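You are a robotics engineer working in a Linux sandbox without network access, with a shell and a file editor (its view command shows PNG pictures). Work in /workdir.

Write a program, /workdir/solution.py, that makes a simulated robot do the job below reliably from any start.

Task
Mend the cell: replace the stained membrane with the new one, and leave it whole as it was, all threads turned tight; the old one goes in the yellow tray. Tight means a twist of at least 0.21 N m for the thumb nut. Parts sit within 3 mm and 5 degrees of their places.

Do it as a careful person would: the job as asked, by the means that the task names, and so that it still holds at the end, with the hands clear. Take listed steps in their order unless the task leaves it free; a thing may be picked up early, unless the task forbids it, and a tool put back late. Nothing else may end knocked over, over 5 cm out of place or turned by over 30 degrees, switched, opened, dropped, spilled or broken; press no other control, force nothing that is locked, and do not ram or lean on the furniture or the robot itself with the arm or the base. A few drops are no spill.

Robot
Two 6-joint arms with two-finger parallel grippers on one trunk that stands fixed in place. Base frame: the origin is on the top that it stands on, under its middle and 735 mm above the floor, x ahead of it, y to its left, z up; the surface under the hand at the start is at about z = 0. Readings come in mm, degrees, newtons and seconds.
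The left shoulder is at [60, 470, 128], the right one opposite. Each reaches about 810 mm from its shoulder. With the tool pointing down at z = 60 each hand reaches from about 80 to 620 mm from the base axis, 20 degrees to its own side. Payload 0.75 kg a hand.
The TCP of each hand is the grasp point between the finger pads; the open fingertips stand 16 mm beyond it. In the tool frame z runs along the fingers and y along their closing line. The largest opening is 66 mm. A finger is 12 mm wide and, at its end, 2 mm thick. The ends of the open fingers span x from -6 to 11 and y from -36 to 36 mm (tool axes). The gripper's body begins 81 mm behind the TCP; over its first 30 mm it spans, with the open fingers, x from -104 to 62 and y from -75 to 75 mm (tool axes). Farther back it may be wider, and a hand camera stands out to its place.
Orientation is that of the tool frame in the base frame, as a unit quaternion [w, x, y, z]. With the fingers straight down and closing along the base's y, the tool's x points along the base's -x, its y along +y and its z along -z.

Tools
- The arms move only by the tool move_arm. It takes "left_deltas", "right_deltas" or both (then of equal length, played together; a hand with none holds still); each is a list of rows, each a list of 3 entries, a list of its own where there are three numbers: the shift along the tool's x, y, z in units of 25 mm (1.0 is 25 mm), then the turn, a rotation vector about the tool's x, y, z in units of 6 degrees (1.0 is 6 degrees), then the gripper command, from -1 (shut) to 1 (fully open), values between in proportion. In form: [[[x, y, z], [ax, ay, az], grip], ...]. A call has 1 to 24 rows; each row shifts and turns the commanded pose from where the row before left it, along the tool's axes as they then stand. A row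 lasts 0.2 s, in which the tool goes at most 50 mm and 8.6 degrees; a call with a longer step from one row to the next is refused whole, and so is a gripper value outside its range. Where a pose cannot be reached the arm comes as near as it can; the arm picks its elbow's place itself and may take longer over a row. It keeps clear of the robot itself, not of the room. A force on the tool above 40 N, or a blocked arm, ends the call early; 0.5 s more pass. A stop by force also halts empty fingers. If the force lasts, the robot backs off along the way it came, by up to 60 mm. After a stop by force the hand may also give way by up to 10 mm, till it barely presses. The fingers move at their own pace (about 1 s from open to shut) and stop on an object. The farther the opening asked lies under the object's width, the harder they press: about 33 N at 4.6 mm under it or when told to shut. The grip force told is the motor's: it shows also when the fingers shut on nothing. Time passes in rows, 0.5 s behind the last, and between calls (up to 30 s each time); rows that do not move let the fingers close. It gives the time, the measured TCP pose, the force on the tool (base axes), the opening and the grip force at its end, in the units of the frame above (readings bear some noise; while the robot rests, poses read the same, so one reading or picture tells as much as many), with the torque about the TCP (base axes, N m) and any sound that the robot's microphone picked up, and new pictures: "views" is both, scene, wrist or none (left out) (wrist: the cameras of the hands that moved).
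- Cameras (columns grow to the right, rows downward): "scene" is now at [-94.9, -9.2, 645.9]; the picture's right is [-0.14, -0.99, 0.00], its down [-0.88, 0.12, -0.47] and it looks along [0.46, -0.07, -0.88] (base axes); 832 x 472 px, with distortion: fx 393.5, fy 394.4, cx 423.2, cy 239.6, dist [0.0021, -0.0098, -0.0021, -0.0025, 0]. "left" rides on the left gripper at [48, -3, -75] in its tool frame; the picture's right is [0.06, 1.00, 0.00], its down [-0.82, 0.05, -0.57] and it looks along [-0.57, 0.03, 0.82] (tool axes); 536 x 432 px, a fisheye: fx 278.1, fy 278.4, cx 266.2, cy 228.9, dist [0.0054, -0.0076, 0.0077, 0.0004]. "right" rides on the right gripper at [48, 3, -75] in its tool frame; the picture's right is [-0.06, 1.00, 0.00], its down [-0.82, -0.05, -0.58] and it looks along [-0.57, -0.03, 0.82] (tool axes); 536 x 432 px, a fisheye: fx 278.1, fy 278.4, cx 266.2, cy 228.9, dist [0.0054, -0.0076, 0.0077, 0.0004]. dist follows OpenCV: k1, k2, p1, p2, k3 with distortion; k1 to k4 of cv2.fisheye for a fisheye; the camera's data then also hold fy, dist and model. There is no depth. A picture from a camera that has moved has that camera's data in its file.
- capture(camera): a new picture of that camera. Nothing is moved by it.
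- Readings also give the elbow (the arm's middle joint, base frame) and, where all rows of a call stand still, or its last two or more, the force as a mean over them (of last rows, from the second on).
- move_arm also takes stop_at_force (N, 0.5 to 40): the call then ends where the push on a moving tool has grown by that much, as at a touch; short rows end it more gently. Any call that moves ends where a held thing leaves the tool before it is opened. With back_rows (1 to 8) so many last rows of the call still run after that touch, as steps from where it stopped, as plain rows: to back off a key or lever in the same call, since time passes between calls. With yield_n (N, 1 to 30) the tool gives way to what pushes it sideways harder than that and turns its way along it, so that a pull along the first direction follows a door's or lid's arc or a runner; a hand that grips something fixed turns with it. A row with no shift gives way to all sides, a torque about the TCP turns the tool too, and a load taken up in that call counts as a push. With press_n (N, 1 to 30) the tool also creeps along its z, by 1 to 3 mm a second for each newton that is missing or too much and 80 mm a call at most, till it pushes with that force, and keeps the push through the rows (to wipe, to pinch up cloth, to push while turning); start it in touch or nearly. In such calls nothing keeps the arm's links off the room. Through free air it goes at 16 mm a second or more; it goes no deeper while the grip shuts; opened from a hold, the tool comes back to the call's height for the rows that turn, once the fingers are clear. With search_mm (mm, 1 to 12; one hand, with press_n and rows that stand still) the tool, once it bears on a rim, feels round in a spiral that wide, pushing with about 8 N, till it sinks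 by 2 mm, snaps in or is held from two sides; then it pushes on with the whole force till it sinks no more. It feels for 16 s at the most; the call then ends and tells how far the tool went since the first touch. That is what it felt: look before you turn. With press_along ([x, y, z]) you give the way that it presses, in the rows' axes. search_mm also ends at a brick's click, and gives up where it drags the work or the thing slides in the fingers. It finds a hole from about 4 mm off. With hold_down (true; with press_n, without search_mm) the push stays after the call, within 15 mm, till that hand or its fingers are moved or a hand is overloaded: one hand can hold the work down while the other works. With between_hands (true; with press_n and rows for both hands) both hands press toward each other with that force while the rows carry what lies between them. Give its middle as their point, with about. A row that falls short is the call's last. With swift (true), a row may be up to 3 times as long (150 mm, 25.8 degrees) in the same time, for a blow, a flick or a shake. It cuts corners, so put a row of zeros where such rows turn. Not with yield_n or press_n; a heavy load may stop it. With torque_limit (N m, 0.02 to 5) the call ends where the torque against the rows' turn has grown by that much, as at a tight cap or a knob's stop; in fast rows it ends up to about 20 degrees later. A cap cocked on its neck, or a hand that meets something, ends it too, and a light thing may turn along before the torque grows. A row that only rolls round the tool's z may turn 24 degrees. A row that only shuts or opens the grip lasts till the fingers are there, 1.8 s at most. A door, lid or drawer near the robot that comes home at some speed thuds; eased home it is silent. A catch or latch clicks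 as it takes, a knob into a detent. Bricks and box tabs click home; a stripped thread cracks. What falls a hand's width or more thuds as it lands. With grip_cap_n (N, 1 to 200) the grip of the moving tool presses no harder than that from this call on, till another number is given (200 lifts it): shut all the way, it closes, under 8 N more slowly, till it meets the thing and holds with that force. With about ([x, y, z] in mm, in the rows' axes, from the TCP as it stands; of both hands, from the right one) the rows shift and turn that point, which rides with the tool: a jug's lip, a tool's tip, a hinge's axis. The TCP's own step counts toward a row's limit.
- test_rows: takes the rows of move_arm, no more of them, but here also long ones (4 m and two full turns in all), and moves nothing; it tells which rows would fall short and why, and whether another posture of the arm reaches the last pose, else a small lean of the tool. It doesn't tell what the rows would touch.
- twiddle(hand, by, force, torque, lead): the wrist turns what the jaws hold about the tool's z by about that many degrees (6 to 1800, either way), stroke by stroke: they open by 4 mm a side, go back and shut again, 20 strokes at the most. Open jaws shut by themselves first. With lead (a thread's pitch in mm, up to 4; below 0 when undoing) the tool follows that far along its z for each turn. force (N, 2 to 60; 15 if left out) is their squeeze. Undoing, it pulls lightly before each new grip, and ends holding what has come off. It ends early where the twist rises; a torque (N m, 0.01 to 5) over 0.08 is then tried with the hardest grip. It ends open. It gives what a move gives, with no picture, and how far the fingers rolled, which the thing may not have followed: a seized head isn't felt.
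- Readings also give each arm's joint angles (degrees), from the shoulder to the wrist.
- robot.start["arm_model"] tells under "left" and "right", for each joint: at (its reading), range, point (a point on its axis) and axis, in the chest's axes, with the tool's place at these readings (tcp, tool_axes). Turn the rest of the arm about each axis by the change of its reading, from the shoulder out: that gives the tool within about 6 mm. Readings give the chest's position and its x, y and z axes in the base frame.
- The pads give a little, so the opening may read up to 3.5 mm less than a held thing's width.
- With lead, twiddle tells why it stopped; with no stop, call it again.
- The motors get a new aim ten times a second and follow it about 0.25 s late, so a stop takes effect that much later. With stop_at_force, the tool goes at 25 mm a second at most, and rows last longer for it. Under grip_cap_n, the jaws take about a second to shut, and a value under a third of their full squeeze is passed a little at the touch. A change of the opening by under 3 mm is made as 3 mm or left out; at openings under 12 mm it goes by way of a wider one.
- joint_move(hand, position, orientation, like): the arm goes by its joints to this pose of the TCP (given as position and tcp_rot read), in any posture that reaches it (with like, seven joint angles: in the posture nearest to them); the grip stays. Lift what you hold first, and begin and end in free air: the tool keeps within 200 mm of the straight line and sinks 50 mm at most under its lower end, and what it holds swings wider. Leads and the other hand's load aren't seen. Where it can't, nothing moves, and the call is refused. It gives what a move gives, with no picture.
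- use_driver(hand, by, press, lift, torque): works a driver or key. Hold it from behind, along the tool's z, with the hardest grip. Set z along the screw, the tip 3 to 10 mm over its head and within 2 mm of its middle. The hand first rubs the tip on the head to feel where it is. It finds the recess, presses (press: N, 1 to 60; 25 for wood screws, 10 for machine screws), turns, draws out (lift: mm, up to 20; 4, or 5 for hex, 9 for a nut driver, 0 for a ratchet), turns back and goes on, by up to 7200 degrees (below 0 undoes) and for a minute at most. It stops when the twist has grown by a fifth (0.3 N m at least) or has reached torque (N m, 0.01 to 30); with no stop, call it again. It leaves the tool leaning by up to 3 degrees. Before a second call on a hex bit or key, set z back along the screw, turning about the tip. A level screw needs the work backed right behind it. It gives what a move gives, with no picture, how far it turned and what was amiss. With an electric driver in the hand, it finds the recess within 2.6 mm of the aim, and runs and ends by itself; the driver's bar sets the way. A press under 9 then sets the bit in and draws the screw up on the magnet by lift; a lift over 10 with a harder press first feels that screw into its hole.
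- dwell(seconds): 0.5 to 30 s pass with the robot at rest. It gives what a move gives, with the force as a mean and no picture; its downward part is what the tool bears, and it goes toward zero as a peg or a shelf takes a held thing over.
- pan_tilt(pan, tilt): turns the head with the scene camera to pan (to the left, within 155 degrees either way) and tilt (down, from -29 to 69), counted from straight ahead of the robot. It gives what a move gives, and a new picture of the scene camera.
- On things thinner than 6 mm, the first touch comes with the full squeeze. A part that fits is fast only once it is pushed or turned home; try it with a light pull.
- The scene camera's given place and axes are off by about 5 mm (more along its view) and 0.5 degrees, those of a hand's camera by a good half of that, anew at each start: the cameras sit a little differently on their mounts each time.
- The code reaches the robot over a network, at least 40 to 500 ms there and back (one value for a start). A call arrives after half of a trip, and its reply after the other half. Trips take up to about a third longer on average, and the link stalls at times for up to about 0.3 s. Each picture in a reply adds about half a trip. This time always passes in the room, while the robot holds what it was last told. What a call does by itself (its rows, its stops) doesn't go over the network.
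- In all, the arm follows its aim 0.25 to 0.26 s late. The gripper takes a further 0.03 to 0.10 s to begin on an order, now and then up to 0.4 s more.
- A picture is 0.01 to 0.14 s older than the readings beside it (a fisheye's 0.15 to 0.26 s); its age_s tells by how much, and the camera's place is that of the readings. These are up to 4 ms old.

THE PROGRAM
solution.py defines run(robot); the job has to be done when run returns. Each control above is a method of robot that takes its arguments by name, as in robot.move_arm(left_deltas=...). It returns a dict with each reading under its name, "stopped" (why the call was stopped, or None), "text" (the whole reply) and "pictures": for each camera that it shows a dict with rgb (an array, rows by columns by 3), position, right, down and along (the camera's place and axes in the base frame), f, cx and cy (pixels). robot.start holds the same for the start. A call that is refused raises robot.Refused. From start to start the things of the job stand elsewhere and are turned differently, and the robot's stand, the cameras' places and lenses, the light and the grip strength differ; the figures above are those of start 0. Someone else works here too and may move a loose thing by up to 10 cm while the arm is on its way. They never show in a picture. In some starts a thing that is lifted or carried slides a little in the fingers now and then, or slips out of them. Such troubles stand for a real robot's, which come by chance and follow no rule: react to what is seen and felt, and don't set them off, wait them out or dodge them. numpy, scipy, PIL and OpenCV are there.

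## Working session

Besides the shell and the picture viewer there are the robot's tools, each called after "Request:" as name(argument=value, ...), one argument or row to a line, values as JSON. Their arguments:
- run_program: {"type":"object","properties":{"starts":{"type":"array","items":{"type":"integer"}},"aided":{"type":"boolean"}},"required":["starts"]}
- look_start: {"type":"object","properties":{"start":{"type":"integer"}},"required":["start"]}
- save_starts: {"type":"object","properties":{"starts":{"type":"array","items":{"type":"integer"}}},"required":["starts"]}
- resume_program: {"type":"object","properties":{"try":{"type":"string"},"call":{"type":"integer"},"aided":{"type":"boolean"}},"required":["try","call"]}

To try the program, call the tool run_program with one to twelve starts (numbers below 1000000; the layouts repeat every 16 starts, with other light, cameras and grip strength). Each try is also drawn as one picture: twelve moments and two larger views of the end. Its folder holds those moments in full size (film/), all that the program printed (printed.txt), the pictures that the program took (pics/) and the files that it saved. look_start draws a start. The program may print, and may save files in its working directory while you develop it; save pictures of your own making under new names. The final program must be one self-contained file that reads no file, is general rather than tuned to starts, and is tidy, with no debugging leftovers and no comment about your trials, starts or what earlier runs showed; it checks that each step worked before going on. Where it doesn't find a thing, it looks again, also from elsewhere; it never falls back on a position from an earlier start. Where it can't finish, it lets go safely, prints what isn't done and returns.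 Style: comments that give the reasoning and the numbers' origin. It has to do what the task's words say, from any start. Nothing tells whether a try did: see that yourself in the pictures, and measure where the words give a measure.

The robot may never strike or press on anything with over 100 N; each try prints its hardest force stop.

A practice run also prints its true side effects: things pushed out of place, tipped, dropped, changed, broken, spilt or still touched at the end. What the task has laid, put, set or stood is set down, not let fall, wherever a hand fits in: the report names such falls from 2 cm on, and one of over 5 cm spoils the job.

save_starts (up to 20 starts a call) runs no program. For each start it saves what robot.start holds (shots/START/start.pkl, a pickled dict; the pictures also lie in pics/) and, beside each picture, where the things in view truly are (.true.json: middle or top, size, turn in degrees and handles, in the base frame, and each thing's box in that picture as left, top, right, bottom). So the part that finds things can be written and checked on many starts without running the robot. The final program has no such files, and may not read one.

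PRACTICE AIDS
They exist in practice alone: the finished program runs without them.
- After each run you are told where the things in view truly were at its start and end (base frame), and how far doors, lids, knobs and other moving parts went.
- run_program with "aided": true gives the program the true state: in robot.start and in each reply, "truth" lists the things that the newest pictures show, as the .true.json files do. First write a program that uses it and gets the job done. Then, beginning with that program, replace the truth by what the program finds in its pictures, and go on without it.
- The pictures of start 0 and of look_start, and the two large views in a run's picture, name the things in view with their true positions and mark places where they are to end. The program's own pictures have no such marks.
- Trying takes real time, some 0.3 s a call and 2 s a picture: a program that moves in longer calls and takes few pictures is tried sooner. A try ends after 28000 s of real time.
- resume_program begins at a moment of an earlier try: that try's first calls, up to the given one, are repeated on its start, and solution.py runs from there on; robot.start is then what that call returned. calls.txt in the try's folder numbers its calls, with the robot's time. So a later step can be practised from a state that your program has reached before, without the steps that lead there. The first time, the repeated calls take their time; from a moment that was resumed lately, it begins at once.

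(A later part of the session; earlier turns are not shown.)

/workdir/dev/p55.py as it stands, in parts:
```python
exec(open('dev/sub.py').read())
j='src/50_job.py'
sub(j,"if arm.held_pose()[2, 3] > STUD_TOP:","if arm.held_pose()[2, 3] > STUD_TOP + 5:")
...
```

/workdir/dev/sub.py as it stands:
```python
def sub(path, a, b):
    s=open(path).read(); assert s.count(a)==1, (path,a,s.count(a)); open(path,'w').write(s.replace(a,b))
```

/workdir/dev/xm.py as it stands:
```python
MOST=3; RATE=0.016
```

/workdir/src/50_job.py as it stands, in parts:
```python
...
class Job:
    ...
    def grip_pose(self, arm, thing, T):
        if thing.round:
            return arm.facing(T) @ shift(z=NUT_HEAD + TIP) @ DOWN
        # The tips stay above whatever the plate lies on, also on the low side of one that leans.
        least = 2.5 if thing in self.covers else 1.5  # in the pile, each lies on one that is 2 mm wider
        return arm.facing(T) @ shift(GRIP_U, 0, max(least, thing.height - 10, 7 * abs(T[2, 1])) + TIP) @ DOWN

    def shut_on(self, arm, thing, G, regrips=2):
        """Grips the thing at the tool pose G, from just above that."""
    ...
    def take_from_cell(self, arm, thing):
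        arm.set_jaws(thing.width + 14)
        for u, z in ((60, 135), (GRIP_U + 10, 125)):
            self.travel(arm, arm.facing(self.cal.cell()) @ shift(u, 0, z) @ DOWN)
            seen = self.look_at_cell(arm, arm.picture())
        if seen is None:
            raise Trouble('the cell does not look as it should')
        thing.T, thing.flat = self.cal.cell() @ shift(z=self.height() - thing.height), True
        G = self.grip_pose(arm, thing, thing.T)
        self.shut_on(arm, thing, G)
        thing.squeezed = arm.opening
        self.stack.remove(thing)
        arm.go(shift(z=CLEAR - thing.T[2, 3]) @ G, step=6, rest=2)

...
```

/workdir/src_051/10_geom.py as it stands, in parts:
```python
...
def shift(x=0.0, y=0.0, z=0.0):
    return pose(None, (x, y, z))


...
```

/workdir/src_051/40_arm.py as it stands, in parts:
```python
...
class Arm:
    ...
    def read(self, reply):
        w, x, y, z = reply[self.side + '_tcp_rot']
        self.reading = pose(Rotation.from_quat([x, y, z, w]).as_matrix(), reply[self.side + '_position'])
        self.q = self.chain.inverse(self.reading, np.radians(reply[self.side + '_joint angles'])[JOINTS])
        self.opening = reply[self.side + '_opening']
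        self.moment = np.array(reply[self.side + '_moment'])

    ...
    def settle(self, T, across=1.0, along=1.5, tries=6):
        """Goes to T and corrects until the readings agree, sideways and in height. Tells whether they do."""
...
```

```bash
cd /workdir; cat > dev/p56.py <<'EOF'
exec(open('dev/sub.py').read())
j='src/50_job.py'
sub(j,"""        G = self.grip_pose(arm, thing, thing.T)
        self.shut_on(arm, thing, G)
        thing.squeezed""","""        G = self.grip_pose(arm, thing, thing.T)
        arm.settle(G @ shift(z=-16), across=2, along=3, tries=2)  # the open fingers have as little as 5 mm a side
        self.shut_on(arm, thing, G)
        thing.squeezed""")
EOF
python3 dev/p56.py; python3 dev/lint.py; echo "MOST=4; RATE=0.22; SEED=5" > dev/xm.py; bash dev/build.sh - dev/x11b.py dev/xcommon.py dev/xm.py
```

```text
undefined set()
unused defs set() unused attrs set() unused names {'MOST_TRIM', 'PER_ARM'}
unknown attrs set()
long lines []
built
```

Request:
run_program(
  starts=[1075,1078,1079,1080,1083,1084,1085,1086,1087,1077],
  aided=true,
)

```text
start 1075: the program ran to its end; ended at 1547 s after 682 calls; force stops 0; side effects: none; picture: runs/053_start1075/film.png
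truly, at the start (base frame, mm): new membrane middle [215.0, 335.0, 21.0], turned -109.0 degrees; seal frame middle [260.0, 85.0, 51.0], turned -90.0 degrees; feed spacer middle [260.0, 85.0, 57.0], turned -90.0 degrees; cover block middle [260.0, 85.0, 69.0], turned -90.0 degrees; clamp plate middle [260.0, 85.0, 81.0], turned -90.0 degrees; thumb nut middle [260.0, 137.0, 93.0], turned -90.0 degrees; thumb nut middle [260.0, 33.0, 93.0], turned -90.0 degrees; stained membrane middle [260.0, 85.0, 45.0], turned -90.0 degrees; yellow tray inside top [180.0, -150.0, 4.0], turned -90.0 degrees; oxygen stem middle [332.0, -450.0, 53.0], turned 90.0 degrees; oxygen stem middle [268.0, -450.0, 53.0], turned 90.0 degrees; oxygen stem middle [395.0, -450.0, 53.0], turned 90.0 degrees; oxygen stem middle [205.0, -450.0, 53.0], turned 90.0 degrees; titanium ball middle [300.0, -530.0, 49.0], turned 0.0 degrees; cell leaflet middle [454.0, 85.0, 133.0], turned -90.0 degrees; spacer tube middle [349.0, -530.0, 44.0], turned 0.0 degrees
truly, at the end (base frame, mm): new membrane middle [260.0, 85.0, 45.0], turned -90.0 degrees; seal frame middle [260.0, 85.0, 51.0], turned -90.0 degrees; feed spacer middle [259.0, 85.0, 57.0], turned -90.0 degrees; cover block middle [261.0, 85.0, 69.0], turned -90.0 degrees; clamp plate middle [260.0, 85.0, 81.0], turned -90.0 degrees; thumb nut middle [260.0, 137.0, 93.0], turned -174.0 degrees; thumb nut middle [260.0, 33.0, 93.0], turned -166.0 degrees; stained membrane middle [176.0, -143.0, 7.0], turned -90.0 degrees; yellow tray inside top [176.0, -149.0, 4.0], turned -90.0 degrees; oxygen stem middle [205.0, -450.0, 53.0], turned 90.0 degrees; oxygen stem middle [268.0, -450.0, 53.0], turned 90.0 degrees; membrane rest middle [215.0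, 335.0, 9.0], turned -109.0 degrees; oxygen stem middle [332.0, -450.0, 53.0], turned 90.0 degrees; spacer tube middle [202.0, -530.0, 44.0], turned 0.0 degrees; oxygen stem middle [395.0, -450.0, 53.0], turned 90.0 degrees; tray middle [176.0, -149.0, 14.0], turned -90.0 degrees
truly, parts that move: brown sample box right front ear turns from 90 (shut) to 0 (open) degrees: -0 at the start, -0 to -0 on the way, -0 at the end
[173] s4 LET GO cover block [236. 145.].
[190] s4 drag True l [190.  87.   0.] tilt 0 -> [174.  67.]
[227] s5 LET GO feed spacer [219. 182.].
[240] s5 leaning grip [149. 124.  16.] tilt 35
[360] s8 LET GO new membrane [265.  86.].
[383] s9 LET GO seal frame [268.  85.].
[396] s9 leaning grip [264.  83.  83.] tilt 17
[682] s18 The cell is mended.

start 1078: the program ran to its end; ended at 1786 s after 732 calls; force stops 0; side effects: none; picture: runs/053_start1078/film.png
truly, at the start (base frame, mm): new membrane middle [246.0, 262.0, 21.0], turned -94.0 degrees; seal frame middle [310.0, 35.0, 51.0], turned -90.0 degrees; feed spacer middle [310.0, 35.0, 57.0], turned -90.0 degrees; cover block middle [310.0, 35.0, 69.0], turned -90.0 degrees; clamp plate middle [310.0, 35.0, 81.0], turned -90.0 degrees; thumb nut middle [310.0, 87.0, 93.0], turned -90.0 degrees; thumb nut middle [310.0, -17.0, 93.0], turned -90.0 degrees; stained membrane middle [310.0, 35.0, 45.0], turned -90.0 degrees; yellow tray inside top [230.0, -200.0, 4.0], turned -90.0 degrees; membrane rest middle [246.0, 262.0, 9.0], turned -94.0 degrees; tray middle [230.0, -200.0, 14.0], turned -90.0 degrees; cell leaflet middle [481.0, 36.0, 133.0], turned -92.0 degrees; model leaflet middle [620.0, -291.0, 133.0], turned 0.0 degrees; box leaflet middle [620.0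, 362.0, 133.0], turned -180.0 degrees; oxygen stem middle [319.0, -500.0, 53.0], turned 90.0 degrees; oxygen stem middle [382.0, -500.0, 53.0], turned 90.0 degrees
truly, at the end (base frame, mm): new membrane middle [310.0, 35.0, 45.0], turned -90.0 degrees; seal frame middle [310.0, 36.0, 51.0], turned -90.0 degrees; feed spacer middle [309.0, 35.0, 57.0], turned -90.0 degrees; cover block middle [310.0, 35.0, 69.0], turned -90.0 degrees; clamp plate middle [310.0, 35.0, 81.0], turned -90.0 degrees; thumb nut middle [310.0, 87.0, 93.0], turned -174.0 degrees; thumb nut middle [310.0, -17.0, 93.0], turned -122.0 degrees; stained membrane middle [231.0, -192.0, 7.0], turned -90.0 degrees; yellow tray inside top [230.0, -200.0, 4.0], turned -90.0 degrees; oxygen stem middle [255.0, -500.0, 53.0], turned 90.0 degrees; membrane rest middle [246.0, 262.0, 9.0], turned -94.0 degrees; oxygen stem middle [319.0, -500.0, 53.0], turned 90.0 degrees; tray middle [230.0, -200.0, 14.0], turned -90.0 degrees; oxygen stem middle [382.0, -500.0, 53.0], turned 90.0 degrees; spacer tube middle [252.0, -580.0, 44.0], turned 0.0 degrees; spacer tube middle [301.0, -580.0, 44.0], turned 0.0 degrees
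truly, parts that move: brown sample box right front ear turns from 90 (shut) to 0 (open) degrees: -0 at the start, -0 to -0 on the way, -0 at the end; brown sample box inner wall turns from 90 (shut) to 0 (open) degrees: 0 at the start, 0 to 0 on the way, 0 at the end
[188] s4 LET GO cover block [256.  88.].
[251] s6 stopped in row 6 (left hand): the held thing left the tool.
[353] s8 LET GO new membrane [305.  65.].
[370] s8 drag True l [271. 144.   0.] tilt 0 -> [335. 196.]
[446] s10 LET GO feed spacer [289.  47.].
[462] s10 drag True l [237.  73.   0.] tilt 0 -> [221.  61.]
[507] s11 LET GO cover block [214.  87.].
[732] s18 The cell is mended.

start 1079: the program ran to its end; ended at 1477 s after 639 calls; force stops 0; side effects: none; picture: runs/053_start1079/film.png
truly, at the start (base frame, mm): new membrane middle [162.0, 220.0, 21.0], turned -77.0 degrees; seal frame middle [260.0, 35.0, 51.0], turned -90.0 degrees; feed spacer middle [260.0, 35.0, 57.0], turned -90.0 degrees; cover block middle [260.0, 35.0, 69.0], turned -90.0 degrees; clamp plate middle [260.0, 35.0, 81.0], turned -90.0 degrees; thumb nut middle [260.0, 87.0, 93.0], turned -90.0 degrees; thumb nut middle [260.0, -17.0, 93.0], turned -90.0 degrees; stained membrane middle [260.0, 35.0, 45.0], turned -90.0 degrees; yellow tray inside top [180.0, -200.0, 4.0], turned -90.0 degrees; cell leaflet middle [454.0, 35.0, 133.0], turned -90.0 degrees; tray middle [180.0, -200.0, 14.0], turned -90.0 degrees; membrane rest middle [162.0, 220.0, 9.0], turned -77.0 degrees; model leaflet middle [570.0, -291.0, 133.0], turned 0.0 degrees; box leaflet middle [570.0, 361.0, 133.0], turned -180.0 degrees
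truly, at the end (base frame, mm): new membrane middle [260.0, 35.0, 45.0], turned -90.0 degrees; seal frame middle [260.0, 34.0, 51.0], turned -90.0 degrees; feed spacer middle [260.0, 36.0, 57.0], turned -90.0 degrees; cover block middle [261.0, 35.0, 69.0], turned -90.0 degrees; clamp plate middle [261.0, 34.0, 81.0], turned -90.0 degrees; thumb nut middle [260.0, 87.0, 93.0], turned 179.0 degrees; thumb nut middle [260.0, -17.0, 93.0], turned -136.0 degrees; stained membrane middle [180.0, -194.0, 7.0], turned -90.0 degrees; yellow tray inside top [180.0, -198.0, 4.0], turned -90.0 degrees; oxygen stem middle [205.0, -500.0, 53.0], turned 90.0 degrees; oxygen stem middle [268.0, -500.0, 53.0], turned 90.0 degrees; membrane rest middle [162.0, 220.0, 9.0], turned -77.0 degrees; tray middle [180.0, -198.0, 14.0], turned -90.0 degrees; oxygen stem middle [332.0, -500.0, 53.0], turned 90.0 degrees; oxygen stem middle [395.0, -500.0, 53.0], turned 90.0 degrees; spacer tube middle [202.0, -580.0, 44.0], turned 0.0 degrees
truly, parts that move: brown sample box right front ear turns from 90 (shut) to 0 (open) degrees: -0 at the start, -0 to -0 on the way, -0 at the end; brown sample box inner wall turns from 90 (shut) to 0 (open) degrees: 0 at the start, 0 to 0 on the way, 0 at the end
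[264] s7 LET GO stained membrane [ 201. -329.].
[316] s8 LET GO new membrane [265.  33.].
[338] s9 LET GO seal frame [265.  35.].
[358] s10 LET GO feed spacer [265. 139.].
[639] s18 The cell is mended.

start 1080: the program ran to its end; ended at 1577 s after 675 calls; force stops 0; side effects: none; picture: runs/053_start1080/film.png
truly, at the start (base frame, mm): new membrane middle [185.0, 268.0, 21.0], turned -68.0 degrees; seal frame middle [310.0, 35.0, 51.0], turned -90.0 degrees; feed spacer middle [310.0, 35.0, 57.0], turned -90.0 degrees; cover block middle [310.0, 35.0, 69.0], turned -90.0 degrees; clamp plate middle [310.0, 35.0, 81.0], turned -90.0 degrees; thumb nut middle [310.0, 87.0, 93.0], turned -90.0 degrees; thumb nut middle [310.0, -17.0, 93.0], turned -90.0 degrees; stained membrane middle [310.0, 35.0, 45.0], turned -90.0 degrees; yellow tray inside top [230.0, -200.0, 4.0], turned -90.0 degrees; tray middle [230.0, -200.0, 14.0], turned -90.0 degrees; cell leaflet middle [504.0, 35.0, 133.0], turned -90.0 degrees; membrane rest middle [185.0, 268.0, 9.0], turned -68.0 degrees; model leaflet middle [620.0, -291.0, 133.0], turned 0.0 degrees; oxygen stem middle [318.0, -500.0, 53.0], turned 90.0 degrees; oxygen stem middle [382.0, -500.0, 53.0], turned 90.0 degrees; oxygen stem middle [255.0, -500.0, 53.0], turned 90.0 degrees
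truly, at the end (base frame, mm): new membrane middle [311.0, 35.0, 45.0], turned -90.0 degrees; seal frame middle [310.0, 34.0, 51.0], turned -90.0 degrees; feed spacer middle [310.0, 35.0, 57.0], turned -90.0 degrees; cover block middle [310.0, 36.0, 69.0], turned -90.0 degrees; clamp plate middle [310.0, 36.0, 81.0], turned -90.0 degrees; thumb nut middle [310.0, 87.0, 93.0], turned 179.0 degrees; thumb nut middle [310.0, -17.0, 93.0], turned -108.0 degrees; stained membrane middle [226.0, -194.0, 7.0], turned -90.0 degrees; yellow tray inside top [226.0, -199.0, 4.0], turned -90.0 degrees; oxygen stem middle [255.0, -500.0, 53.0], turned 90.0 degrees; membrane rest middle [185.0, 269.0, 9.0], turned -68.0 degrees; oxygen stem middle [318.0, -500.0, 53.0], turned 90.0 degrees; tray middle [226.0, -199.0, 14.0], turned -90.0 degrees; oxygen stem middle [382.0, -500.0, 53.0], turned 90.0 degrees; spacer tube middle [252.0, -580.0, 44.0], turned 0.0 degrees; spacer tube middle [301.0, -580.0, 44.0], turned 0.0 degrees
truly, parts that move: brown sample box right front ear turns from 90 (shut) to 0 (open) degrees: -0 at the start, -0 to -0 on the way, -0 at the end; brown sample box inner wall turns from 90 (shut) to 0 (open) degrees: 0 at the start, 0 to 0 on the way, 0 at the end
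[226] s5 LET GO feed spacer [314. 218.].
[235] s5 drag False l [262. 212.  14.] tilt 28 -> [262. 212.]
[237] s5 drag False l [262. 212.  14.] tilt 28 -> [262. 212.]
[239] s5 drag False l [262. 212.  14.] tilt 28 -> [262. 212.]
[245] s5 leaning grip [262. 213.  14.] tilt 29
[309] s7 LET GO stained membrane [208.  43.].
[362] s8 LET GO new membrane [308.  33.].
[389] s9 LET GO seal frame [311.  36.].
[675] s18 The cell is mended.

start 1083: the simulator could not run this start; take another

start 1084: the program ran to its end; ended at 1722 s after 771 calls; force stops 4, the hardest at 57 N; side effects: none; picture: runs/053_start1084/film.png
truly, at the start (base frame, mm): new membrane middle [113.0, 222.0, 21.0], turned -122.0 degrees; seal frame middle [310.0, 85.0, 51.0], turned -90.0 degrees; feed spacer middle [310.0, 85.0, 57.0], turned -90.0 degrees; cover block middle [310.0, 85.0, 69.0], turned -90.0 degrees; clamp plate middle [310.0, 85.0, 81.0], turned -90.0 degrees; thumb nut middle [310.0, 137.0, 93.0], turned -90.0 degrees; thumb nut middle [310.0, 33.0, 93.0], turned -90.0 degrees; stained membrane middle [310.0, 85.0, 45.0], turned -90.0 degrees; yellow tray inside top [230.0, -150.0, 4.0], turned -90.0 degrees; tray middle [230.0, -150.0, 14.0], turned -90.0 degrees; cell leaflet middle [529.0, 86.0, 133.0], turned -90.0 degrees; membrane rest middle [113.0, 222.0, 9.0], turned -122.0 degrees; model leaflet middle [620.0, -241.0, 133.0], turned 0.0 degrees; oxygen stem middle [318.0, -450.0, 53.0], turned 90.0 degrees; oxygen stem middle [382.0, -450.0, 53.0], turned 90.0 degrees; oxygen stem middle [255.0, -450.0, 53.0], turned 90.0 degrees
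truly, at the end (base frame, mm): new membrane middle [311.0, 85.0, 45.0], turned -90.0 degrees; seal frame middle [310.0, 84.0, 51.0], turned -90.0 degrees; feed spacer middle [310.0, 84.0, 57.0], turned -90.0 degrees; cover block middle [310.0, 86.0, 69.0], turned -90.0 degrees; clamp plate middle [310.0, 85.0, 81.0], turned -89.0 degrees; thumb nut middle [310.0, 137.0, 93.0], turned 164.0 degrees; thumb nut middle [310.0, 33.0, 93.0], turned -173.0 degrees; stained membrane middle [227.0, -148.0, 7.0], turned -90.0 degrees; yellow tray inside top [228.0, -150.0, 4.0], turned -90.0 degrees; oxygen stem middle [255.0, -450.0, 53.0], turned 90.0 degrees; oxygen stem middle [318.0, -450.0, 53.0], turned 90.0 degrees; oxygen stem middle [382.0, -450.0, 53.0], turned 90.0 degrees; spacer tube middle [252.0, -530.0, 44.0], turned 0.0 degrees; membrane rest middle [113.0, 222.0, 9.0], turned -122.0 degrees; spacer tube middle [301.0, -530.0, 44.0], turned 0.0 degrees; tray middle [228.0, -150.0, 14.0], turned -90.0 degrees
[175] s4 LET GO cover block [233. 250.].
[221] s5 LET GO feed spacer [274. 182.].
[234] s5 leaning grip [183. 158.  16.] tilt 13
[352] s8 LET GO new membrane [325.  94.].
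[404] s10 LET GO feed spacer [325. 145.].
[417] s10 leaning grip [289. 245.  15.] tilt 34
[425] s10 stopped in row 4 (left hand): the force on the tool passed its limit a
[433] s10 leaning grip [289. 246.  15.] tilt 34
[434] s10 stopped in row 3 (left hand): the force on the tool passed its limit a
[454] s10 drag True l [290. 245.  15.] tilt 34 -> [289. 244.]
[460] s10 leaning grip [290. 244.  15.] tilt 34
[463] s10 stopped in row 3 (left hand): the force on the tool passed its limit a
[471] s10 leaning grip [290. 244.  15.] tilt 34
[473] s10 stopped in row 3 (left hand): the force on the tool passed its limit a
[493] s10 drag True l [290. 243.  15.] tilt 34 -> [272. 238.]
[499] s10 leaning grip [272. 239.   5.] tilt 11
[586] s13 the first thumb nut has been moved, and may have fallen over.
[771] s18 The cell is mended.

start 1085: the program ran to its end; ended at 1693 s after 722 calls; force stops 0; side effects: none; picture: runs/053_start1085/film.png
truly, at the start (base frame, mm): new membrane middle [295.0, 264.0, 21.0], turned -80.0 degrees; seal frame middle [310.0, -15.0, 51.0], turned -90.0 degrees; feed spacer middle [310.0, -15.0, 57.0], turned -90.0 degrees; cover block middle [310.0, -15.0, 69.0], turned -90.0 degrees; clamp plate middle [310.0, -15.0, 81.0], turned -90.0 degrees; thumb nut middle [310.0, 37.0, 93.0], turned -90.0 degrees; thumb nut middle [310.0, -67.0, 93.0], turned -90.0 degrees; stained membrane middle [310.0, -15.0, 45.0], turned -90.0 degrees; yellow tray inside top [230.0, -250.0, 4.0], turned -90.0 degrees; cell leaflet middle [504.0, -15.0, 133.0], turned -90.0 degrees; tray middle [230.0, -250.0, 14.0], turned -90.0 degrees; membrane rest middle [295.0, 264.0, 9.0], turned -80.0 degrees; model leaflet middle [620.0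, -341.0, 133.0], turned 0.0 degrees; box leaflet middle [620.0, 312.0, 133.0], turned -180.0 degrees; oxygen stem middle [319.0, -550.0, 53.0], turned 90.0 degrees; oxygen stem middle [255.0, -550.0, 53.0], turned 90.0 degrees
truly, at the end (base frame, mm): new membrane middle [311.0, -16.0, 45.0], turned -90.0 degrees; seal frame middle [310.0, -15.0, 51.0], turned -90.0 degrees; feed spacer middle [309.0, -16.0, 57.0], turned -90.0 degrees; cover block middle [309.0, -16.0, 69.0], turned -90.0 degrees; clamp plate middle [309.0, -14.0, 81.0], turned -90.0 degrees; thumb nut middle [310.0, 37.0, 93.0], turned 161.0 degrees; thumb nut middle [310.0, -67.0, 93.0], turned -114.0 degrees; stained membrane middle [228.0, -244.0, 7.0], turned -91.0 degrees; yellow tray inside top [227.0, -249.0, 4.0], turned -90.0 degrees; tray middle [227.0, -249.0, 14.0], turned -90.0 degrees; membrane rest middle [266.0, 256.0, 9.0], turned -79.0 degrees; oxygen stem middle [255.0, -550.0, 53.0], turned 90.0 degrees; oxygen stem middle [319.0, -550.0, 53.0], turned 90.0 degrees; desiccant pot middle [300.0, 520.0, 10.0], turned 175.0 degrees; oxygen stem middle [382.0, -550.0, 53.0], turned 90.0 degrees; spacer tube middle [252.0, -630.0, 44.0], turned 0.0 degrees
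truly, parts that move: brown sample box right front ear turns from 90 (shut) to 0 (open) degrees: -0 at the start, -0 to -0 on the way, -0 at the end; brown sample box inner wall turns from 90 (shut) to 0 (open) degrees: 0 at the start, 0 to 0 on the way, 0 at the end; brown sample box right side turns from 90 (shut) to 0 (open) degrees: -0 at the start, -0 to -0 on the way, -0 at the end
[169] s3 LET GO clamp plate [164.  53.].
[220] s4 LET GO cover block [120.  46.].
[252] s5 LET GO feed spacer [126.  42.].
[280] s6 LET GO seal frame [119.  44.].
[294] s6 leaning grip [168.  58.  13.] tilt 28
[359] s8 the fingers have missed the new membrane.
[365] s8 the new membrane has been moved.
[374] s8 drag False l [314. 264.   4.] tilt 9 -> [314. 264.]
[376] s8 drag False l [313. 263.   4.] tilt 9 -> [313. 263.]
[378] s8 drag False l [314. 263.   4.] tilt 9 -> [314. 263.]
[384] s8 leaning grip [313. 263.   4.] tilt 8
[722] s18 The cell is mended.

start 1086: the program ran to its end; ended at 1635 s after 682 calls; force stops 0; side effects: none; picture: runs/053_start1086/film.png
truly, at the start (base frame, mm): new membrane middle [237.0, 323.0, 21.0], turned -117.0 degrees; seal frame middle [310.0, 35.0, 51.0], turned -90.0 degrees; feed spacer middle [310.0, 35.0, 57.0], turned -90.0 degrees; cover block middle [310.0, 35.0, 69.0], turned -90.0 degrees; clamp plate middle [310.0, 35.0, 81.0], turned -90.0 degrees; thumb nut middle [310.0, 87.0, 93.0], turned -90.0 degrees; thumb nut middle [310.0, -17.0, 93.0], turned -90.0 degrees; stained membrane middle [310.0, 35.0, 45.0], turned -90.0 degrees; yellow tray inside top [230.0, -200.0, 4.0], turned -90.0 degrees; cell leaflet middle [491.0, 37.0, 133.0], turned -91.0 degrees; tray middle [230.0, -200.0, 14.0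], turned -90.0 degrees; membrane rest middle [237.0, 323.0, 9.0], turned -117.0 degrees; model leaflet middle [620.0, -291.0, 133.0], turned 0.0 degrees; box leaflet middle [620.0, 362.0, 133.0], turned -180.0 degrees; brown sample box right front ear middle [456.0, 515.0, 2.0], turned to -0.0 degrees (shut 90.0, open 0.0)
truly, at the end (base frame, mm): new membrane middle [310.0, 36.0, 45.0], turned -90.0 degrees; seal frame middle [310.0, 35.0, 51.0], turned -90.0 degrees; feed spacer middle [310.0, 36.0, 57.0], turned -90.0 degrees; cover block middle [310.0, 36.0, 69.0], turned -90.0 degrees; clamp plate middle [309.0, 36.0, 81.0], turned -90.0 degrees; thumb nut middle [310.0, 87.0, 93.0], turned -178.0 degrees; thumb nut middle [310.0, -17.0, 93.0], turned -105.0 degrees; stained membrane middle [230.0, -189.0, 7.0], turned -90.0 degrees; yellow tray inside top [230.0, -200.0, 4.0], turned -90.0 degrees; membrane rest middle [237.0, 323.0, 9.0], turned -117.0 degrees; oxygen stem middle [255.0, -500.0, 53.0], turned 90.0 degrees; oxygen stem middle [319.0, -500.0, 53.0], turned 90.0 degrees; tray middle [230.0, -200.0, 14.0], turned -90.0 degrees; oxygen stem middle [382.0, -500.0, 53.0], turned 90.0 degrees; spacer tube middle [252.0, -580.0, 44.0], turned 0.0 degrees; spacer tube middle [301.0, -580.0, 44.0], turned 0.0 degrees
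truly, parts that move: brown sample box right front ear turns from 90 (shut) to 0 (open) degrees: -0 at the start, -0 to -0 on the way, -0 at the end; brown sample box inner wall turns from 90 (shut) to 0 (open) degrees: 0 at the start, 0 to 0 on the way, 0 at the end
[167] s3 LET GO clamp plate [142. 129.].
[217] s4 LET GO cover block [117.  -7.].
[242] s5 LET GO feed spacer [253.  -6.].
[376] s8 LET GO new membrane [315.  38.].
[682] s18 The cell is mended.

start 1087: the program ran to its end; ended at 1504 s after 675 calls; force stops 0; side effects: none; picture: runs/053_start1087/film.png
truly, at the start (base frame, mm): new membrane middle [109.0, 206.0, 21.0], turned -75.0 degrees; seal frame middle [310.0, 85.0, 51.0], turned -90.0 degrees; feed spacer middle [310.0, 85.0, 57.0], turned -90.0 degrees; cover block middle [310.0, 85.0, 69.0], turned -90.0 degrees; clamp plate middle [310.0, 85.0, 81.0], turned -90.0 degrees; thumb nut middle [310.0, 137.0, 93.0], turned -90.0 degrees; thumb nut middle [310.0, 33.0, 93.0], turned -90.0 degrees; stained membrane middle [310.0, 85.0, 45.0], turned -90.0 degrees; yellow tray inside top [230.0, -150.0, 4.0], turned -90.0 degrees; cell leaflet middle [490.0, 88.0, 133.0], turned -91.0 degrees; tray middle [230.0, -150.0, 14.0], turned -90.0 degrees; membrane rest middle [109.0, 206.0, 9.0], turned -75.0 degrees; box leaflet middle [620.0, 412.0, 133.0], turned -180.0 degrees; brown sample box right front ear middle [456.0, 565.0, 2.0], turned to -0.0 degrees (shut 90.0, open 0.0); model leaflet middle [620.0, -241.0, 133.0], turned 0.0 degrees
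truly, at the end (base frame, mm): new membrane middle [310.0, 86.0, 45.0], turned -90.0 degrees; seal frame middle [310.0, 86.0, 51.0], turned -90.0 degrees; feed spacer middle [309.0, 85.0, 57.0], turned -90.0 degrees; cover block middle [309.0, 86.0, 69.0], turned -90.0 degrees; clamp plate middle [309.0, 86.0, 81.0], turned -90.0 degrees; thumb nut middle [310.0, 137.0, 93.0], turned 176.0 degrees; thumb nut middle [310.0, 33.0, 93.0], turned -175.0 degrees; stained membrane middle [225.0, -145.0, 7.0], turned -90.0 degrees; yellow tray inside top [226.0, -149.0, 4.0], turned -90.0 degrees; oxygen stem middle [255.0, -450.0, 53.0], turned 90.0 degrees; oxygen stem middle [319.0, -450.0, 53.0], turned 90.0 degrees; oxygen stem middle [382.0, -450.0, 53.0], turned 90.0 degrees; spacer tube middle [252.0, -530.0, 44.0], turned 0.0 degrees; membrane rest middle [109.0, 206.0, 9.0], turned -75.0 degrees; tray middle [226.0, -149.0, 14.0], turned -90.0 degrees; spacer tube middle [301.0, -530.0, 44.0], turned 0.0 degrees
truly, parts that move: brown sample box right front ear turns from 90 (shut) to 0 (open) degrees: -0 at the start, -0 to -0 on the way, -0 at the end
[166] s4 LET GO cover block [188. 215.].
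[179] s4 leaning grip [211. 177.  13.] tilt 9
[237] s6 LET GO seal frame [244. 157.].
[255] s6 drag True l [246. 125.   0.] tilt 0 -> [222.  49.]
[299] s7 LET GO stained membrane [238.  60.].
[363] s8 LET GO new membrane [315.  85.].
[495] s13 the first thumb nut has been moved, and may have fallen over.
[675] s18 The cell is mended.

start 1077: the program ran to its end; ended at 1526 s after 543 calls; force stops 0; side effects: none; picture: runs/053_start1077/film.png
truly, at the start (base frame, mm): new membrane middle [84.0, 194.0, 21.0], turned -127.0 degrees; seal frame middle [260.0, -15.0, 51.0], turned -90.0 degrees; feed spacer middle [260.0, -15.0, 57.0], turned -90.0 degrees; cover block middle [260.0, -15.0, 69.0], turned -90.0 degrees; clamp plate middle [260.0, -15.0, 81.0], turned -90.0 degrees; thumb nut middle [260.0, 37.0, 93.0], turned -90.0 degrees; thumb nut middle [260.0, -67.0, 93.0], turned -90.0 degrees; stained membrane middle [260.0, -15.0, 45.0], turned -90.0 degrees; yellow tray inside top [180.0, -250.0, 4.0], turned -90.0 degrees; cell leaflet middle [424.0, -14.0, 133.0], turned -92.0 degrees; tray middle [180.0, -250.0, 14.0], turned -90.0 degrees; model leaflet middle [570.0, -341.0, 133.0], turned 0.0 degrees; box leaflet middle [570.0, 311.0, 133.0], turned -180.0 degrees; membrane rest middle [84.0, 194.0, 9.0], turned -127.0 degrees; oxygen stem middle [332.0, -550.0, 53.0], turned 90.0 degrees; oxygen stem middle [395.0, -550.0, 53.0], turned 90.0 degrees
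truly, at the end (base frame, mm): new membrane middle [260.0, -16.0, 45.0], turned -90.0 degrees; seal frame middle [260.0, -14.0, 51.0], turned -90.0 degrees; feed spacer middle [250.0, -13.0, 80.0], turned -90.0 degrees; cover block middle [56.0, -138.0, 16.0], turned -90.0 degrees; clamp plate middle [56.0, -141.0, 4.0], turned -90.0 degrees; thumb nut middle [160.0, 90.0, 9.0], turned -148.0 degrees; thumb nut middle [158.0, -95.0, 9.0], turned -91.0 degrees; stained membrane middle [176.0, -251.0, 7.0], turned -91.0 degrees; yellow tray inside top [176.0, -250.0, 4.0], turned -90.0 degrees; tray middle [176.0, -250.0, 14.0], turned -90.0 degrees; oxygen stem middle [205.0, -550.0, 53.0], turned 90.0 degrees; oxygen stem middle [268.0, -550.0, 53.0], turned 90.0 degrees; membrane rest middle [84.0, 194.0, 9.0], turned -127.0 degrees; desiccant pot middle [250.0, 520.0, 10.0], turned 175.0 degrees; oxygen stem middle [332.0, -550.0, 53.0], turned 90.0 degrees; oxygen stem middle [395.0, -550.0, 53.0], turned 90.0 degrees
truly, parts that move: brown sample box right front ear turns from 90 (shut) to 0 (open) degrees: -0 at the start, -0 to -0 on the way, -0 at the end; brown sample box inner wall turns from 90 (shut) to 0 (open) degrees: 0 at the start, 0 to 0 on the way, 0 at the end; brown sample box wall top turns from 90 (shut) to 0 (open) degrees: -0 at the start, -0 to -0 on the way, -0 at the end
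[163] s3 the fingers do not get down beside the clamp plate.
[272] s7 stopped in row 14 (right hand): the held thing left the tool.
[323] s8 LET GO new membrane [262. -14.].
[379] s9 LET GO seal frame [259. -14.].
[400] s10 LET GO feed spacer [257. -13.].
[420] s10 the feed spacer is not to be found.
[439] s10 the feed spacer is not to be found.
[458] s10 the feed spacer is not to be found.
[480] s10 the feed spacer is not where it was.
[500] s10 the feed spacer is not to be found.
[519] s10 the feed spacer is not to be found.
[538] s10 the feed spacer is not to be found.
[543] s10 put on the feed spacer; put on the cover block; put on the clamp plate
```

```bash
cd /workdir; ls; ls src dev | head -150; wc -l src/*.py; cp solution.py dev/harness_053.py; cat src/*.py > solution.py; python3 dev/lint.py
```

```text
dev
pics
runs
shots
solution.py
src
src_013
src_015
src_035
src_037
src_044
src_047
src_051
start0
dev:
ba.py
base0.py
build.sh
cal0.pkl
cal15.pkl
cal5.pkl
ck.py
dbg.py
endv.py
fsets.pkl
harness.py
job_collect.py
kin0.py
lib.py
lint.py
m.png
m2013.png
mont.py
p50.py
p51.py
p52.py
p53.py
p54.py
p55.py
p56.py
rect.py
s1.pkl
s1.py
s2.py
s3.py
s4.py
s5.py
s6.pkl
s6.py
s7.py
short.py
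solution_037.py
solution_047.py
sub.py
t1.py
t10.py
t11.py
t12.py
t13.py
t14.py
t15.py
t16.py
t17.py
t18.py
t19.py
t2.py
t20.py
t21.py
t22.py
t23.py
t24.py
t25.py
t26.py
t3.py
t30.py
t31.py
t32.py
t33.py
t34.py
t35.py
t36.py
t4.py
t40.py
t41.py
t42.py
t5.py
t50.py
t51.py
t52.py
t6.py
t7.py
t8.py
t9.py
tw.py
vis0.py
x1.py
x10.py
x11.py
x11b.py
x12.py
x2.py
x3.py
x4.py
x5.py
x6.py
x7.py
x7b.py
x8.py
x9.py
xcommon.py
xm.py

src:
00_head.py
10_geom.py
20_vision.py
30_things.py
35_table.py
40_arm.py
50_job.py
   20 src/00_head.py
   90 src/10_geom.py
  235 src/20_vision.py
  229 src/30_things.py
  106 src/35_table.py
  344 src/40_arm.py
  933 src/50_job.py
 1957 total
undefined set()
unused defs set() unused attrs set() unused names {'PER_ARM', 'MOST_TRIM'}
unknown attrs set()
long lines []
```

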